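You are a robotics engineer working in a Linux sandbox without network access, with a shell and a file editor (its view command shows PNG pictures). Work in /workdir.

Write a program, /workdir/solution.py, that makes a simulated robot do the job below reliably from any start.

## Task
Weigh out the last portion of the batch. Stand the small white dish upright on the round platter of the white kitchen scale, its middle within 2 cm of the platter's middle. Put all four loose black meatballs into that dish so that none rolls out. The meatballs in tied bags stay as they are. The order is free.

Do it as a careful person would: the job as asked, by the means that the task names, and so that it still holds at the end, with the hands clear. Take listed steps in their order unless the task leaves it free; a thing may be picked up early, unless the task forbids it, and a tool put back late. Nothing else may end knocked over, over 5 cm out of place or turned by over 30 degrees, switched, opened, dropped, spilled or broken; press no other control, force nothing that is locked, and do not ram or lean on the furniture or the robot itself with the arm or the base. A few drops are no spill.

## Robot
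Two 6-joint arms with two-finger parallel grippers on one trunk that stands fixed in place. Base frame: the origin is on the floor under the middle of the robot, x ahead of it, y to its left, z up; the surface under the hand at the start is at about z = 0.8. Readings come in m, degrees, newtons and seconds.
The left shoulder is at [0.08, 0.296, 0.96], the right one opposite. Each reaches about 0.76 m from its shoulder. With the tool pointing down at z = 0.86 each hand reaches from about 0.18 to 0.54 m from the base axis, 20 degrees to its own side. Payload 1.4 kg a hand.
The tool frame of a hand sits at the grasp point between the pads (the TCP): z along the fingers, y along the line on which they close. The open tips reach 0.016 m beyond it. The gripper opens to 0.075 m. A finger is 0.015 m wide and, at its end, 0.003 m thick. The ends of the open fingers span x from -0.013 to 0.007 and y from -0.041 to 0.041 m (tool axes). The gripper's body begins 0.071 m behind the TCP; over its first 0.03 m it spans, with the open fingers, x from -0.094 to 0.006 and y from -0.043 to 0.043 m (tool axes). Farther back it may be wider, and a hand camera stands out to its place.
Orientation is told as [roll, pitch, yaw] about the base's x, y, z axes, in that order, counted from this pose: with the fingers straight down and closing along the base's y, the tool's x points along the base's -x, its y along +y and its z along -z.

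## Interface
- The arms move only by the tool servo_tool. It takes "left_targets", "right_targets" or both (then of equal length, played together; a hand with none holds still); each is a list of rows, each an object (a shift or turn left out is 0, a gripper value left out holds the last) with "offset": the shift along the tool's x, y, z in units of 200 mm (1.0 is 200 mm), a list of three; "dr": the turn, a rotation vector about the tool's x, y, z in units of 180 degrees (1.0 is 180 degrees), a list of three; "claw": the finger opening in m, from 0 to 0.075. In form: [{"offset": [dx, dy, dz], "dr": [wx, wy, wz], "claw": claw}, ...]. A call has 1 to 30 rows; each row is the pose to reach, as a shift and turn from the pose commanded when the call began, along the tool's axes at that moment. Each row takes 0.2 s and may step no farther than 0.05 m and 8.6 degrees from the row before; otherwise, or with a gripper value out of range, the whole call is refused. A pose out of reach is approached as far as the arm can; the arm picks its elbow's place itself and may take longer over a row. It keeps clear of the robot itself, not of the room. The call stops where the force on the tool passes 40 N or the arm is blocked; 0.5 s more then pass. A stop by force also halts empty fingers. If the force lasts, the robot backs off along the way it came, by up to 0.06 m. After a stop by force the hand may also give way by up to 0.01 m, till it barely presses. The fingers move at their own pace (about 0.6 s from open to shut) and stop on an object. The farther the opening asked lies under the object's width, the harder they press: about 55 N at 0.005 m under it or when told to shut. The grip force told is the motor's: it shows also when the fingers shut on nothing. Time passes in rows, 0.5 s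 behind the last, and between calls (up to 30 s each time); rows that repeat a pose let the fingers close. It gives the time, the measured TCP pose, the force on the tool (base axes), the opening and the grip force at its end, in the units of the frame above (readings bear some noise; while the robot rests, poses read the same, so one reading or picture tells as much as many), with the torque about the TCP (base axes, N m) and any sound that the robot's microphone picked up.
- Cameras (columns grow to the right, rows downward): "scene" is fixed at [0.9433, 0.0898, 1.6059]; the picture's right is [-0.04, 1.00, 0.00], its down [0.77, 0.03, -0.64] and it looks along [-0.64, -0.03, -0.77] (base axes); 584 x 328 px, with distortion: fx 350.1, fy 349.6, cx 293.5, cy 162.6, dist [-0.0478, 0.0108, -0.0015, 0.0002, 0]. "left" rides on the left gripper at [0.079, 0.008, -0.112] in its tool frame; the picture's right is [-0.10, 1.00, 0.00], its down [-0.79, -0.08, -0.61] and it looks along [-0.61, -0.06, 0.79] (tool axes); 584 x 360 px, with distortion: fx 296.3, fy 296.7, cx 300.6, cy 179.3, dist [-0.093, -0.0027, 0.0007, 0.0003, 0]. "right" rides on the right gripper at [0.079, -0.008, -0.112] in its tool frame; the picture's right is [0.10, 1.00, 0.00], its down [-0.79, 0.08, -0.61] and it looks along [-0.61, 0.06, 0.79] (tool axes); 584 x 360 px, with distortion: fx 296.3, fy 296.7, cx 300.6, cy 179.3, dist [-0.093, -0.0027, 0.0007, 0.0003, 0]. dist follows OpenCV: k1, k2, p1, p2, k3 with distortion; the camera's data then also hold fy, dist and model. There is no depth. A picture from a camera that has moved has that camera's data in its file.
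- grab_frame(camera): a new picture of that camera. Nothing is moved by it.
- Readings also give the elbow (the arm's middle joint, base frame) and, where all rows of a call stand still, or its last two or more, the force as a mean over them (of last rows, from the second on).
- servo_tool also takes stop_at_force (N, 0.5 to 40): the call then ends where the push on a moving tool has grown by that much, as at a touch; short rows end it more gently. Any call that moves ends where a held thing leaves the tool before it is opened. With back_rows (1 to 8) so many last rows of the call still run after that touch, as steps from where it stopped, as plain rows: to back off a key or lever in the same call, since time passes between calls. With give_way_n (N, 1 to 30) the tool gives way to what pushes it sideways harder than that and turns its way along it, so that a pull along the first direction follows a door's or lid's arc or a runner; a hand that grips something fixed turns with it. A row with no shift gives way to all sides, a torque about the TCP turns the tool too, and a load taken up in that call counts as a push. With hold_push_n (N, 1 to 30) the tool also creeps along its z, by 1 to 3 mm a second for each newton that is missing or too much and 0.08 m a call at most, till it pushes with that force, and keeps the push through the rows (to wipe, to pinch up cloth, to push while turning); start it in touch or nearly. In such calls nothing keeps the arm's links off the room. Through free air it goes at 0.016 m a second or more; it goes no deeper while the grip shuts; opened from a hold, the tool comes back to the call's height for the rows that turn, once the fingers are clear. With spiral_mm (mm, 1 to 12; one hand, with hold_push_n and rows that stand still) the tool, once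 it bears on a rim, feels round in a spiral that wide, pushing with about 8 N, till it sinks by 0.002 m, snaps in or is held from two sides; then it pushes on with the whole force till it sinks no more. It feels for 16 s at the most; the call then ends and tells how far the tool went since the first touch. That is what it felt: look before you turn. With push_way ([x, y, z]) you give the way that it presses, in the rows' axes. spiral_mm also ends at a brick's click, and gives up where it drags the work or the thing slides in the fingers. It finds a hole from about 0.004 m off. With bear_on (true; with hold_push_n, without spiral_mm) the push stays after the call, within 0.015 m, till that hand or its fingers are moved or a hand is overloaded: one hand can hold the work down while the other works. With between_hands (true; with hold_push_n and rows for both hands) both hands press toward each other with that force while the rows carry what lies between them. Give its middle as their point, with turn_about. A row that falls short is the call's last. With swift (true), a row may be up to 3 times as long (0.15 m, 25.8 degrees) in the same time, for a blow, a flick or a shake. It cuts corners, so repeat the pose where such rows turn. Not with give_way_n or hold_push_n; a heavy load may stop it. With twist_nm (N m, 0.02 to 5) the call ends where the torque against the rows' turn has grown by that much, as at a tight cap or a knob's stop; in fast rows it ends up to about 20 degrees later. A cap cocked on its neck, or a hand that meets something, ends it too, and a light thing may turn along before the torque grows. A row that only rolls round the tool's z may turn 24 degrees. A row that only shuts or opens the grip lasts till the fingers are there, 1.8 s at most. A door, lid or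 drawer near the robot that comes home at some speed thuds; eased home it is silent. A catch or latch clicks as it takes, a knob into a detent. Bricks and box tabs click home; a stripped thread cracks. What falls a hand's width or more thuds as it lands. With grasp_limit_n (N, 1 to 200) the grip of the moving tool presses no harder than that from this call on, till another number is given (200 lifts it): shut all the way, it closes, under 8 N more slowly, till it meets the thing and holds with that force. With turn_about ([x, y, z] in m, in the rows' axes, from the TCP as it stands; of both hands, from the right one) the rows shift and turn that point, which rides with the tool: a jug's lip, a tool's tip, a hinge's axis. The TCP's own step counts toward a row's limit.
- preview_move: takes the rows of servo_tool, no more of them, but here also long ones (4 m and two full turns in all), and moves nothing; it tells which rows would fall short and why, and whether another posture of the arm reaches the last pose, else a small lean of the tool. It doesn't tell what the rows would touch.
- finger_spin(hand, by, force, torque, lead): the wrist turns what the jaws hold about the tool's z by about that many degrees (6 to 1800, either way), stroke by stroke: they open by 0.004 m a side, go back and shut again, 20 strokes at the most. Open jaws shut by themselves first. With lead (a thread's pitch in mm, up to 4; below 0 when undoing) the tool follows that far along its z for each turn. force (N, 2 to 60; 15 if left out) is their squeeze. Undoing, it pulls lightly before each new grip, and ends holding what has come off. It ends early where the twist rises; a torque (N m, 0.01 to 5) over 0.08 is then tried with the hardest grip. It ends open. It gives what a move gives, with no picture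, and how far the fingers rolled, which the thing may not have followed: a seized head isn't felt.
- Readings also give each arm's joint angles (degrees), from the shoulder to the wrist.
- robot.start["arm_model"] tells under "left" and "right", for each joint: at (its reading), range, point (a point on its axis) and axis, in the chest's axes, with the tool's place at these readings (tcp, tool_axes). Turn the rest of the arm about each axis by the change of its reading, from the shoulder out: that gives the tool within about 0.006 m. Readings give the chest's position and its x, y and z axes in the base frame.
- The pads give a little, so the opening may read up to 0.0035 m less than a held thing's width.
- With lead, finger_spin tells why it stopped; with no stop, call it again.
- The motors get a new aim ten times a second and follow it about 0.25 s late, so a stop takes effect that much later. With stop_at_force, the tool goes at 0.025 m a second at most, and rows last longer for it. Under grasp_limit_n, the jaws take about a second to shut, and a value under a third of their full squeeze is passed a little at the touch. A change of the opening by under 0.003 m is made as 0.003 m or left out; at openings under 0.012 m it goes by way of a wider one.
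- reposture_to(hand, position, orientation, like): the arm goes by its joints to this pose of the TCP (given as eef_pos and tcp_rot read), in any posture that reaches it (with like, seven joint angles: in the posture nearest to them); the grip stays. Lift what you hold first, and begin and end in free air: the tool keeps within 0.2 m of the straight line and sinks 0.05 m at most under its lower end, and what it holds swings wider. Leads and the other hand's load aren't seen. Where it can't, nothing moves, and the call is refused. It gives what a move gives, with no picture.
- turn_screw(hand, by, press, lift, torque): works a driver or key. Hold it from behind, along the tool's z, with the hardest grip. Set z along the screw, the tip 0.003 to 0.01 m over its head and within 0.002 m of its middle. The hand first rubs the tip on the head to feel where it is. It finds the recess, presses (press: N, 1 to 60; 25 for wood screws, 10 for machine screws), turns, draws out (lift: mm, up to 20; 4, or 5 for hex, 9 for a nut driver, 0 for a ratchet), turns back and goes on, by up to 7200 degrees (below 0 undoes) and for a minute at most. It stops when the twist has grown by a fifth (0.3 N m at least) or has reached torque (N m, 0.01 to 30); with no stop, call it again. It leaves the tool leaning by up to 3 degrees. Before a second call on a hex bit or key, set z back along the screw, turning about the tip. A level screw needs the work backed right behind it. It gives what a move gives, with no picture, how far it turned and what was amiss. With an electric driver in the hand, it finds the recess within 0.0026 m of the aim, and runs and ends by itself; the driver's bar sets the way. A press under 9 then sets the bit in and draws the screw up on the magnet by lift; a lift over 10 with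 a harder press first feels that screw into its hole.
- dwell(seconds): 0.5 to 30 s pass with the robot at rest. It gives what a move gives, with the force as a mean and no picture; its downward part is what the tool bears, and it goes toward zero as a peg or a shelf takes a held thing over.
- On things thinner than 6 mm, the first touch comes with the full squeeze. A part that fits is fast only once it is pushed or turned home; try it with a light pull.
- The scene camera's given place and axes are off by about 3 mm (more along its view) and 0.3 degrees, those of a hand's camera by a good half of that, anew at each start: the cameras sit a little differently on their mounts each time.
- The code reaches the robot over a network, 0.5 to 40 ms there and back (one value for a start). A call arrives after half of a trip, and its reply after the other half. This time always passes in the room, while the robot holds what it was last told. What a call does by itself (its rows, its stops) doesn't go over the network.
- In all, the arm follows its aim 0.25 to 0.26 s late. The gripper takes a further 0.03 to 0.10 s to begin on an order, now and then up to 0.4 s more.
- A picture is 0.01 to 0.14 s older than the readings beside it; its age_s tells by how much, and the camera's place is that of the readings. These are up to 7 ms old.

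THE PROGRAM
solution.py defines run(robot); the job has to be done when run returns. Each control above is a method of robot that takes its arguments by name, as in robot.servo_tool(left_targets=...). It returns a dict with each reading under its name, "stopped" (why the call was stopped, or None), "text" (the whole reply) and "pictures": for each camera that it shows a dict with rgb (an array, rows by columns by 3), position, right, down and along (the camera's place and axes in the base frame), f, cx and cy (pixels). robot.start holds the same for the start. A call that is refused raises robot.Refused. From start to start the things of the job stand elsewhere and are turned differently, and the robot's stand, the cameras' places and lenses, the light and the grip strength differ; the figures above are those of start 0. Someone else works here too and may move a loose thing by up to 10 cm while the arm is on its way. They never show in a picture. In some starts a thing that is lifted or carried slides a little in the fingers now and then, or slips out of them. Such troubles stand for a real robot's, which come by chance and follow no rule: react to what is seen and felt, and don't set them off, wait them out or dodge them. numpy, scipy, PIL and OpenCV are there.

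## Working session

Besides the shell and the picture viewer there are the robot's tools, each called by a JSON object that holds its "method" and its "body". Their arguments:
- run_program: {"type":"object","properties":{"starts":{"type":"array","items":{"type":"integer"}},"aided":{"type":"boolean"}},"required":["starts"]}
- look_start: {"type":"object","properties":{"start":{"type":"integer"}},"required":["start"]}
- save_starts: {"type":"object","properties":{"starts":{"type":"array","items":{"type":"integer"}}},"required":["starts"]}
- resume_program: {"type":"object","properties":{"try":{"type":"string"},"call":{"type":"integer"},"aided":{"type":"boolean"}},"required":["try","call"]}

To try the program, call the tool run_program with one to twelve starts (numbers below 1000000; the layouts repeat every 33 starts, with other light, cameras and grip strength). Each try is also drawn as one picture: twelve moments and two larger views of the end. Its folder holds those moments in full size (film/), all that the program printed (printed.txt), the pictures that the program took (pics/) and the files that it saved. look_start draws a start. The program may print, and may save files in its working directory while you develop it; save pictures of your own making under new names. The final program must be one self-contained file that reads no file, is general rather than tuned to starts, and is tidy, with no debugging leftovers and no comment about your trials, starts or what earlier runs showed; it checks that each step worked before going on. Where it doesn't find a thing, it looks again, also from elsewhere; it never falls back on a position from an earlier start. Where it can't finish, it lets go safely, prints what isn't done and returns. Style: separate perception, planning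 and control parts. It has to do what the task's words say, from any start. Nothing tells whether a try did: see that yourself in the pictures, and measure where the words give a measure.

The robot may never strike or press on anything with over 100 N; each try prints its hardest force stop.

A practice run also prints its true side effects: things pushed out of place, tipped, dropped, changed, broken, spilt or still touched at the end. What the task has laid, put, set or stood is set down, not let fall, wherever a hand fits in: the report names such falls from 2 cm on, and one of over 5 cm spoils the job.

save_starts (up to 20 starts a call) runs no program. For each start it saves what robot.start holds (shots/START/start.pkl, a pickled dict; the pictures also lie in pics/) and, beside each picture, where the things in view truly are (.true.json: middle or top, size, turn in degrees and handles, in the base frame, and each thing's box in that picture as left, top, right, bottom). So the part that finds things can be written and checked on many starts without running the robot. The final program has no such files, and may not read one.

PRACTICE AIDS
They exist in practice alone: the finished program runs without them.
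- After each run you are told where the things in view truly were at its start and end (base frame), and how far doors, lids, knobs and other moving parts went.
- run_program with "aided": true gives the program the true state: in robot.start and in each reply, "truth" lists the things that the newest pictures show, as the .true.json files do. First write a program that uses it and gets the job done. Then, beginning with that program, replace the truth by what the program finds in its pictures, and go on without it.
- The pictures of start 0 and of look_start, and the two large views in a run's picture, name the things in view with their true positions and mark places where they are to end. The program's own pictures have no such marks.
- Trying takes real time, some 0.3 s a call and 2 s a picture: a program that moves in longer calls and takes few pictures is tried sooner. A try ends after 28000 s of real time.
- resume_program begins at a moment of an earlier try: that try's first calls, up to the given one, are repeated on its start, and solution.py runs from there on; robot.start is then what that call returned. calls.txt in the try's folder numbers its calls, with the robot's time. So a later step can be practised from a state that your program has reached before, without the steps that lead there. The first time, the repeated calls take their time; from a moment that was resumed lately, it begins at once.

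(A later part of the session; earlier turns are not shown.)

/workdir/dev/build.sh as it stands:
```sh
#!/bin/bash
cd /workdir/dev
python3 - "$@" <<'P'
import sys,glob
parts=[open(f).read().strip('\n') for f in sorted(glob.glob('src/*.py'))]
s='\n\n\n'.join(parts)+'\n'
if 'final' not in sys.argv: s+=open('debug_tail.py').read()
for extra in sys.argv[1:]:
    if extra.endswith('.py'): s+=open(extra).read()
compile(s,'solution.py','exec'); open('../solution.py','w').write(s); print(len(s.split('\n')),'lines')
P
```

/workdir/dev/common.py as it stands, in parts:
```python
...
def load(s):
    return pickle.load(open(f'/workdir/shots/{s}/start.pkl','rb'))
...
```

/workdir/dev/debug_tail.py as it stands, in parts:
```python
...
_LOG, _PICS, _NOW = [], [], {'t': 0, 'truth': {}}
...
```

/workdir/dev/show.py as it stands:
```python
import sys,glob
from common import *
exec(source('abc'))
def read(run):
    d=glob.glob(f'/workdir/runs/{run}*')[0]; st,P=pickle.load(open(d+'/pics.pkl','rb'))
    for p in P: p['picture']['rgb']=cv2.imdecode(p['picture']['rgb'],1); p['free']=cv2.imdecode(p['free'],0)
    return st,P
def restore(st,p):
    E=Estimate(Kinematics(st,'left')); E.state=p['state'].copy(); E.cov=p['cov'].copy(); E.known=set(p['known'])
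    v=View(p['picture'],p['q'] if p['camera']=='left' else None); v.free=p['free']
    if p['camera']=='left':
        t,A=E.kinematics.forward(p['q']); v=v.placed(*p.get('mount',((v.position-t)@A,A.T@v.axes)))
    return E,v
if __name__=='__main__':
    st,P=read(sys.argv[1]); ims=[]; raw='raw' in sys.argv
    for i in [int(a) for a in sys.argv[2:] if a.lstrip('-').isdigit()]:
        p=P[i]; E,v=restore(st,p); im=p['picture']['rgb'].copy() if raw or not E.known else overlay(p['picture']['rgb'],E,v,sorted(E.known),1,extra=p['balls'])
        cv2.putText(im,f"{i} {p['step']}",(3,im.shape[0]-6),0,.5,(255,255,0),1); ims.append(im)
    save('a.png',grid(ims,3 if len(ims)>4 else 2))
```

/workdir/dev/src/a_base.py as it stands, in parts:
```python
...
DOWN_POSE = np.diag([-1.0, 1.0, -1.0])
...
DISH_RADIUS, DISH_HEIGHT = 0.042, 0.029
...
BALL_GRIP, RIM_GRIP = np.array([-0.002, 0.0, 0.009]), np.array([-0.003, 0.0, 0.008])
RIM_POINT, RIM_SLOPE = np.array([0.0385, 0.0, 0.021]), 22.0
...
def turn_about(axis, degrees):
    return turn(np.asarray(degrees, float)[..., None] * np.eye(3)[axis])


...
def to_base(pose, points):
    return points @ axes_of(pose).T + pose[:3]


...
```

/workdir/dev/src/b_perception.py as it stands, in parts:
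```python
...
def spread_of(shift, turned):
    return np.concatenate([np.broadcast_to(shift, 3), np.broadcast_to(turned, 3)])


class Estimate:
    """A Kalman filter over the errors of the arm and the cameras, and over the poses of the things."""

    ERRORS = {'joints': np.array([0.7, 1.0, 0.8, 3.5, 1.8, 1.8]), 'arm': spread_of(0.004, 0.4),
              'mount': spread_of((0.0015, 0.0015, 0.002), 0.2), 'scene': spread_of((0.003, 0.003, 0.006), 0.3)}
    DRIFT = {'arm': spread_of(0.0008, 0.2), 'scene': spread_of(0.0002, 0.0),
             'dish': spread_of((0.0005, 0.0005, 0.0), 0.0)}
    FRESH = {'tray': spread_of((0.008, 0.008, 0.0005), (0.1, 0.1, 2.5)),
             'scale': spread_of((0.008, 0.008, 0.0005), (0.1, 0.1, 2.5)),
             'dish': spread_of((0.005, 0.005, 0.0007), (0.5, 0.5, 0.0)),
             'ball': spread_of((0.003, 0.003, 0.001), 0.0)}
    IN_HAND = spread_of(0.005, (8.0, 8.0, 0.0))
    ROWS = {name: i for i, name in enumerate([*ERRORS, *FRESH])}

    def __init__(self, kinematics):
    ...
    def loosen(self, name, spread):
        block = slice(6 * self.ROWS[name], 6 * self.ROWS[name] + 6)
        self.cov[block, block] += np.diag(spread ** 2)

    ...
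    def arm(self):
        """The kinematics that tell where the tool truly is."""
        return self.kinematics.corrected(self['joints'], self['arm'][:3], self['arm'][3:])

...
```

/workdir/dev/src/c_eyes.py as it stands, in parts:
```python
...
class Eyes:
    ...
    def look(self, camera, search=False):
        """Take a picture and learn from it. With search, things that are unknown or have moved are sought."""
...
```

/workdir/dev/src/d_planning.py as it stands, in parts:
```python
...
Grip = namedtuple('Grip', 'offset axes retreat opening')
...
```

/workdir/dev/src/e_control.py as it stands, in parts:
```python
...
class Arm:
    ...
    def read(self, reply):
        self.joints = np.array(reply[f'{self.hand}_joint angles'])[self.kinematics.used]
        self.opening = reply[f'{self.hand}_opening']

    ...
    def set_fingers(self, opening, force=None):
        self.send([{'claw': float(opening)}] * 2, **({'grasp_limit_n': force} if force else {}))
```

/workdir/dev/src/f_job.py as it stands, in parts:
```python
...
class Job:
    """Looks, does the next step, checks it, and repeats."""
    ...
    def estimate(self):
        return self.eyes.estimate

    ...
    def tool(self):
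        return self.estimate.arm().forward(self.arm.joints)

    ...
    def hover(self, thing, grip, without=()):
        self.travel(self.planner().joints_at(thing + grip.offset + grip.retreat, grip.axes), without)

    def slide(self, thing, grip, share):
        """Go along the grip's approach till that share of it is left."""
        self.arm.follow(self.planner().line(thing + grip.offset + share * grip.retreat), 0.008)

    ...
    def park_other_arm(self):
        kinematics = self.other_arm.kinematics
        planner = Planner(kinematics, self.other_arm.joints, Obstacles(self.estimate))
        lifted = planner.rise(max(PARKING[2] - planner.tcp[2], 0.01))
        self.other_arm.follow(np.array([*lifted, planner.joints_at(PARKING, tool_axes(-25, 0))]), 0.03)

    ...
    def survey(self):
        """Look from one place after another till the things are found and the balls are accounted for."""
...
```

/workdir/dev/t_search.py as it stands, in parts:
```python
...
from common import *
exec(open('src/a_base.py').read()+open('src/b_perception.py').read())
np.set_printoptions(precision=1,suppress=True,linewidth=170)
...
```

View /workdir/runs/008_start8/film.png

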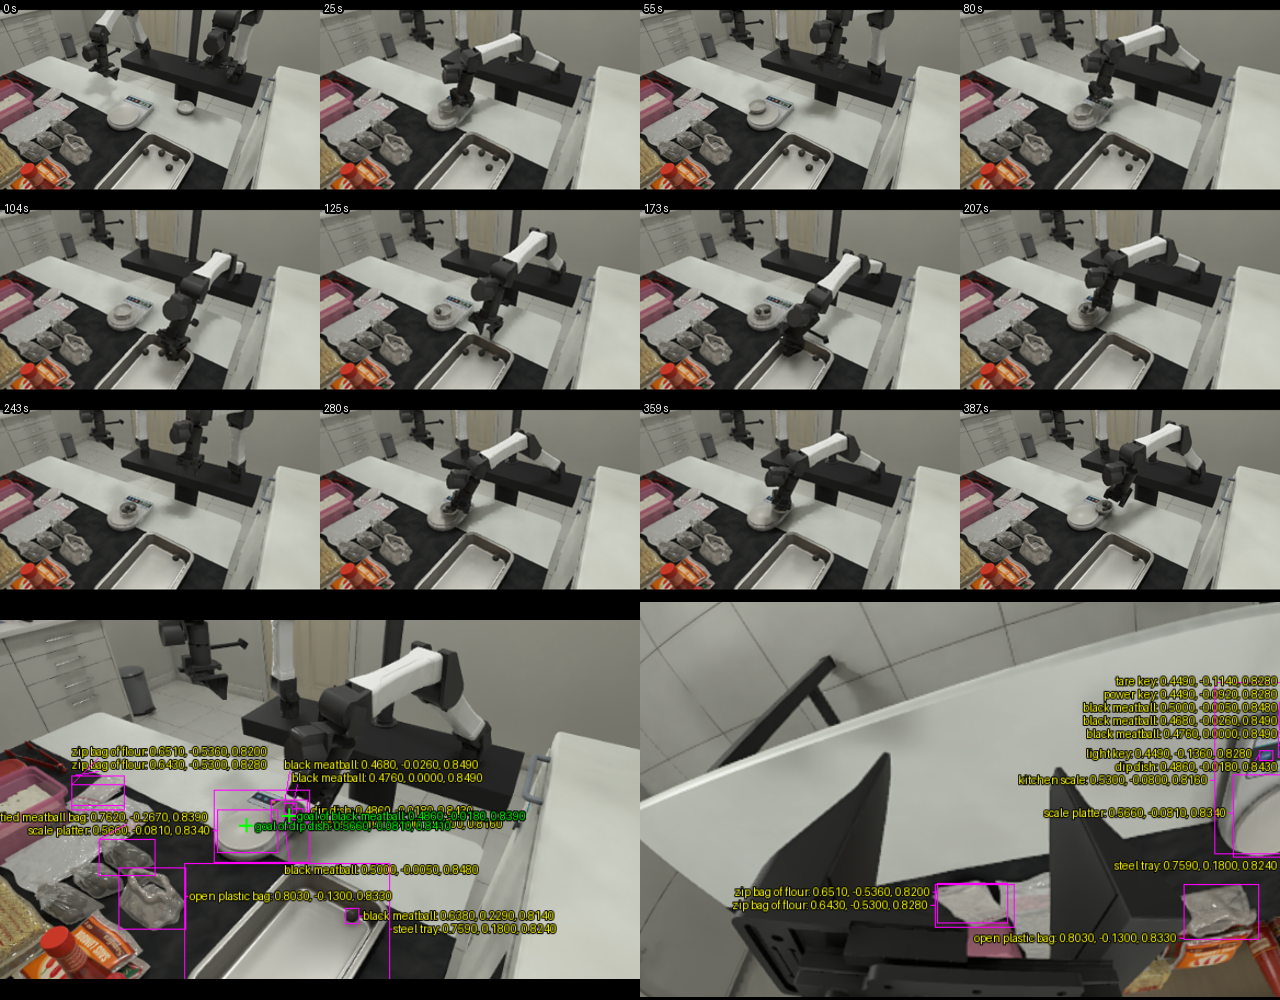

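```bash
cd /workdir/dev && python3 show.py 008_start8 4 5 9 20 24 30 && grep -v "balls tray" ../runs/008_start8/dbg.txt | cut -c1-330 | awk '($1>42 && $1<50) || ($1>176 && $1<194)|| ($1>206 && $1<216)'
```

```text
  43.2   move left [522.9 -42.4 873.7] miss [-1.  -0.4 -1.3] F [1.7, -0.3, 1.9] open 0.0298
  43.2   LANDED [-1.6  0.5  1. ] ang 0.5 F [1.7, -0.3, 1.9]
  45.1   claw 0.000 -> 0.0115 grip 26.2
  47.6 TEXT stopped in row 6 (left hand): the held thing left the tool; the commanded pose is now the measured one ['stopped in row 6 (left hand): the held thing left the tool; the commanded pose is now the measured one']
  47.6 SETBACK the arm stopped short (stopped in row 6 (left hand): the held thing left the tool; the commanded pose is now the measured one)
  47.6 == back_off call 32
  48.7   claw 0.036 -> 0.0360 grip 0.1
  49.8   move left [522.  -40.8 916. ] miss [ 0.7 -0.4 -0.7] F [-9.2, 3.5, -2.3] open 0.0360
  49.8 == survey call 34
 177.0   move left [665.2 120.4 887.2] miss [ 0.1  0.5 -0. ] F [-10.3, 1.9, -0.6] open 0.0220
 177.0 == serve_ball call 110
 177.0   spot [-19.8  -2.6  25. ] held [-3.8  0.   9. ]
 177.0   plan serve_ball at [571.5 -79.7 838.6] off [-28.6  -1.5  29.2] tilt 42 lean 0 open 31 room -1.1 q [ 43.  58.  49.  34. 112.  29.]
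 183.0   move left [486.6 -81.5 923.6] miss [-1.1  0.7 -1.7] F [5.3, -5.3, 1.1] open 0.0220
 183.0 LOOK #30 left arm [-0.5  1.1 -2.5] 0.7deg d[0.5, 0.7, 0.2] d0.74 t0.46 
 185.8   move left [527.4 -86.6 897.4] miss [1.2 0.5 0.4] F [-6.4, 5.7, -2.2] open 0.0220
 187.1   move left [535.7 -87.6 882.4] miss [0.5 0.6 4. ] F [-5.0, 5.0, -0.4] open 0.0220
 188.2   move left [537.8 -89.7 879.1] miss [ 1.8 -1.3  2.4] F [-4.4, 3.0, 1.5] open 0.0220
 189.6   move left [538.5 -89.9 877.1] miss [ 2.5 -1.6  0.3] F [6.6, -5.0, 0.9] open 0.0220
 189.6   LANDED [ 2.4 -1.5  0.2] ang 0.6 F [6.6, -5.0, 0.9]
 190.5   claw 0.031 -> 0.0310 grip 0.2
 192.4   move left [512.2 -83.7 908.3] miss [-4.1  2.1 -9. ] F [-4.9, 4.1, -2.6] open 0.0310
 192.4 == survey call 118
 207.2   move left [514.  -28.9 895.5] miss [-2.7  3.1 -3.9] F [-7.0, 3.9, -0.4] open 0.0288
 207.2 LOOK #34 left arm [-0.4  1.2 -0.6] 0.1deg d[0.1, 0.4, -0.0] d0.63 s0.73 
 209.0   move left [528.2 -45.2 888.4] miss [ 6.  -4.4 11.1] F [-8.2, 5.1, 1.1] open 0.0291
 210.5   move left [528.  -44.7 886.5] miss [ 5.5 -3.3 11.2] F [8.7, -3.5, 2.1] open 0.0291
 211.6   move left [522.2 -44.2 883.3] miss [-0.1 -2.9  7.6] F [5.9, -3.3, 2.8] open 0.0291
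 211.6 SETBACK something is in the way of the fingers
 211.6 == back_off call 131
 213.2 TEXT None ["left hand out of reach, approached as far as the arm can: row 1 (row 1: the arm can't take that pose from this posture; short by 0.0 m and 4.0 degrees)"]
 213.2   claw 0.036 -> 0.0360 grip 0.1
 214.9   move left [512.8 -38.3 887.3] miss [-10.8   7.1 -31. ] F [-5.2, 2.1, -1.2] open 0.0360
 214.9 == survey call 133
```

View /workdir/view/a.png

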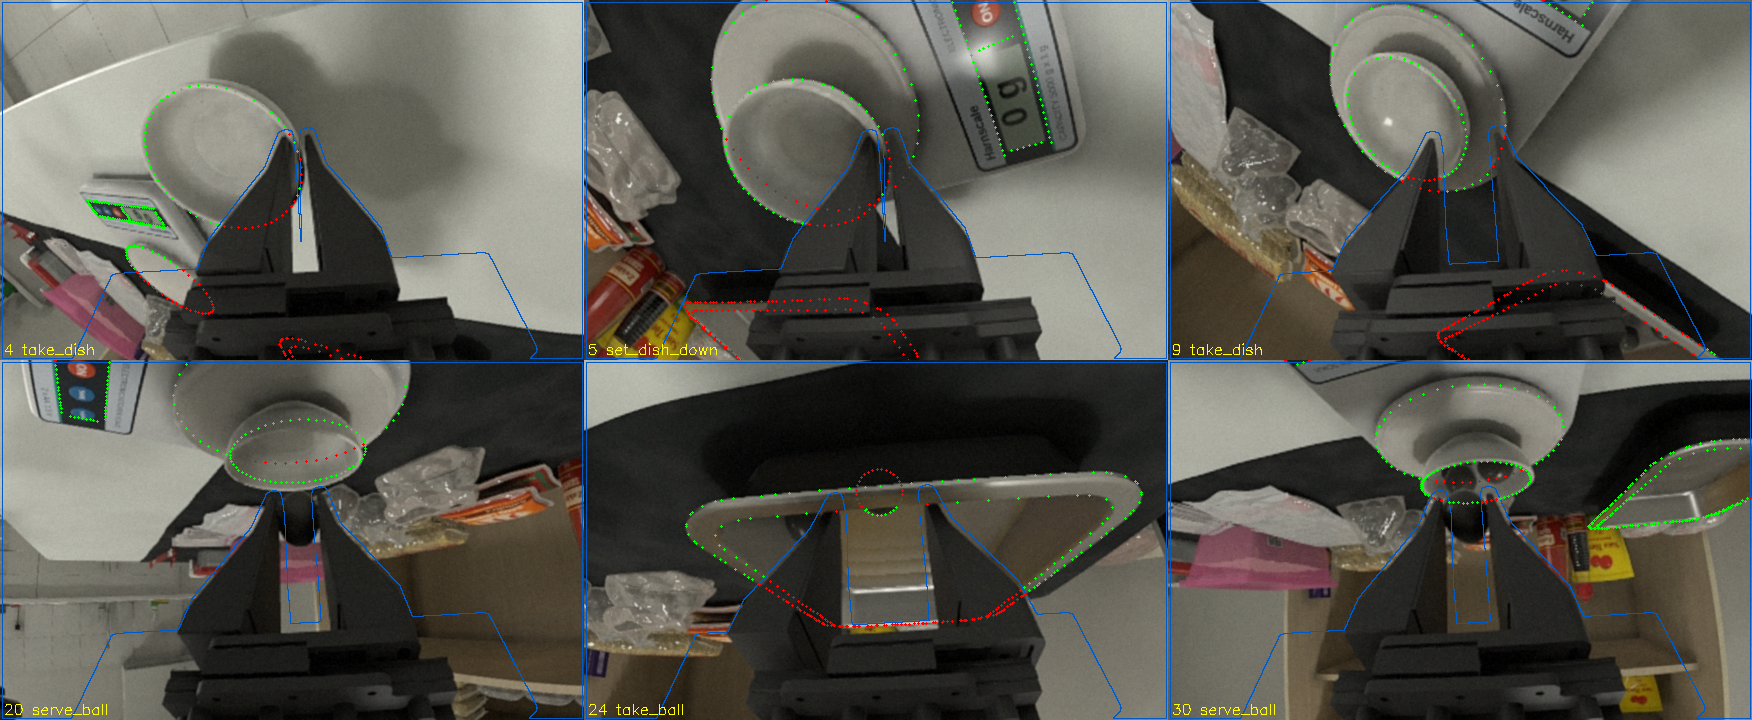

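```bash
cd /workdir/dev && python3 - <<'E'
def sub(f,a,b,n=1):
    s=open('src/'+f).read(); assert s.count(a)>=1,(f,a); open('src/'+f,'w').write(s.replace(a,b) if n==0 else s.replace(a,b,n))
sub('b_perception.py',"DRIFT = {'arm': spread_of(0.0008, 0.2)","DRIFT = {'arm': spread_of(0.0016, 0.4)")
sub('b_perception.py',"'dish': spread_of((0.0005, 0.0005, 0.0), 0.0)}","'dish': spread_of((0.0015, 0.0015, 0.0), 0.0)}")
E
cat > e5.py <<'E'

def _run(robot):
    J = Job(robot); J.park_other_arm(); J.survey(); out = []
    for azimuth, spin in [(a, s) for a in range(60, 301, 15) for s in (-90, 90)]:
        if (azimuth < 180) != (spin == -90): continue
        around = turn_about(2, azimuth)
        axes = around @ turn_about(1, RIM_SLOPE) @ turn_about(2, spin) @ DOWN_POSE
        grip = Grip(around @ RIM_POINT - axes @ RIM_GRIP, axes, -0.06 * axes[:, 2], 0.03)
        try:
            if J.arm.opening > .032: J.arm.set_fingers(0.03)
            J.hover(J.estimate['dish'][:3], grip)
        except Setback as e:
            out.append((azimuth, str(e))); continue
        J.estimate.loosen('dish', spread_of((.004, .004, 0), 0)); J.eyes.look('left')
        row = []
        for share in (0.15, 0.075, 0.0):
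            J.slide(J.estimate['dish'][:3], grip, share)
            depth = (to_base(J.estimate['dish'], around @ np.array([0.0408, 0, DISH_HEIGHT])) - J.tool()[0]) @ J.tool()[1][:, 2]
            J.arm.set_fingers(0, 6); a = J.arm.opening
            if share == 0: J.arm.set_fingers(0, 30); a = (a, J.arm.opening)
            row.append((round(float(16 - depth * 1e3), 1), np.round(np.array(a) * 1e3, 1).tolist())); J.arm.set_fingers(0.026)
        out.append((azimuth, _NOW['truth']['dip dish'][0].get('turn', _NOW['truth']['dip dish'][0].get('yaw')), row))
        J.slide(J.estimate['dish'][:3], grip, 1)
    for o in out: print(o)
E
./build.sh e5.py; python3 -c "
import json;print(json.load(open('/workdir/shots/4/pics/000_scene.true.json'))['things'][0])"
```

```text
1320 lines
{'name': 'dip dish', 'centre': [0.37, 0.173, 0.815], 'size': [0.085, 0.083, 0.03], 'yaw': -16.0, 'tilt': 0, 'foot_top_z': [0.8, 0.83], 'box': [326, 181, 362, 209]}
```

{"method": "run_program", "body": {"starts": [4], "aided": true}}

```text
start 4: the program ran to its end; ended at 307 s after 188 calls; force stops 0; side effects: none; picture: runs/009_start4/film.png
truly, at the start (base frame, m): dip dish middle [0.37, 0.173, 0.815], turned -16.0 degrees; scale platter middle [0.465, -0.08, 0.834], turned -90.0 degrees; black meatball middle [0.546, 0.17, 0.814], turned -14.0 degrees; black meatball middle [0.575, 0.115, 0.814], turned -173.0 degrees; black meatball middle [0.539, 0.229, 0.814], turned 145.0 degrees; black meatball middle [0.588, 0.226, 0.815], turned -56.0 degrees; light key middle [0.349, -0.136, 0.828], slid to -0.0 (shut 0.0, open 0.001); tare key middle [0.349, -0.114, 0.828], slid to -0.0 (shut 0.0, open 0.001); power key middle [0.349, -0.092, 0.828], slid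 to -0.0 (shut 0.0, open 0.001); kitchen scale middle [0.43, -0.08, 0.816], turned -90.0 degrees; zip bag of flour middle [0.543, -0.53, 0.828], turned -76.0 degrees; tied meatball bag middle [0.662, -0.267, 0.839], turned -90.0 degrees; zip bag of flour middle [0.551, -0.536, 0.82], turned -83.0 degrees; zip bag of flour middle [0.559, -0.542, 0.812], turned -93.0 degrees; pack of plastic bags middle [0.669, -0.413, 0.811], turned -92.0 degrees; zip bag of flour middle [0.567, -0.546, 0.804], turned -86.0 degrees
truly, at the end (base frame, m): dip dish middle [0.368, 0.174, 0.815], turned -25.0 degrees; scale platter middle [0.465, -0.08, 0.834], turned -90.0 degrees; black meatball middle [0.546, 0.17, 0.814], turned -14.0 degrees; black meatball middle [0.575, 0.115, 0.814], turned -173.0 degrees; black meatball middle [0.539, 0.229, 0.814], turned 145.0 degrees; black meatball middle [0.588, 0.226, 0.815], turned -56.0 degrees; power key middle [0.349, -0.092, 0.828], slid to -0.0 (shut 0.0, open 0.001); kitchen scale middle [0.43, -0.08, 0.816], turned -90.0 degrees; tare key middle [0.349, -0.114, 0.828], slid to -0.0 (shut 0.0, open 0.001); light key middle [0.349, -0.136, 0.828], slid to -0.0 (shut 0.0, open 0.001); steel tray middle [0.659, 0.18, 0.825], turned -93.0 degrees; zip bag of flour middle [0.543, -0.53, 0.828], turned -76.0 degrees; zip bag of flour middle [0.551, -0.536, 0.82], turned -83.0 degrees; zip bag of flour middle [0.559, -0.542, 0.812], turned -93.0 degrees; zip bag of flour middle [0.567, -0.546, 0.804], turned -86.0 degrees; open plastic bag middle [0.703, -0.13, 0.833]
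truly, parts that move: light key slides from 0 (shut) to 1 (open) mm: -0 at the start, -0 to -0 on the way, -0 at the end; tare key slides from 0 (shut) to 1 (open) mm: -0 at the start, -0 to -0 on the way, -0 at the end; power key slides from 0 (shut) to 1 (open) mm: -0 at the start, -0 to -0 on the way, -0 at the end
(60, -16.0, [(7.8, 4.8), (8.5, 4.4), (16.2, [10.7, 10.5])])
(75, -15.0, [(7.9, 3.7), (11.2, 3.6), (15.4, [10.0, 9.5])])
(90, -17.0, [(8.1, 4.1), (10.2, 4.6), (15.2, [5.3, 4.1])])
(105, -20.0, [(8.9, 4.6), (11.3, 4.4), (14.5, [10.0, 9.9])])
(120, -20.0, [(8.6, 3.7), (11.4, 3.7), (14.9, [9.5, 9.2])])
(135, -19.0, [(8.8, 4.3), (11.3, 4.6), (15.5, [10.2, 9.4])])
(150, -21.0, [(9.1, 4.1), (10.8, 4.1), (14.9, [9.5, 9.0])])
(165, -25.0, [(8.9, 3.6), (9.9, 3.7), (15.3, [10.5, 8.5])])
(180, -27.0, [(6.6, 4.4), (10.0, 4.3), (14.9, [10.0, 9.9])])
(195, -29.0, [(6.1, 3.2), (9.8, 4.3), (15.0, [4.3, 4.1])])
(210, -27.0, [(7.0, 4.4), (10.8, 4.3), (15.4, [9.5, 9.4])])
(225, -26.0, [(7.0, 3.7), (10.5, 4.3), (13.8, [4.8, 4.4])])
(240, -30.0, [(6.9, 3.6), (10.8, 3.6), (14.2, [3.9, 3.2])])
(255, -28.0, [(8.2, 4.3), (11.1, 4.3), (13.9, [4.8, 4.4])])
(270, 'a pose is out of reach')
(285, 'a pose is out of reach')
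(300, 'a pose is out of reach')
```

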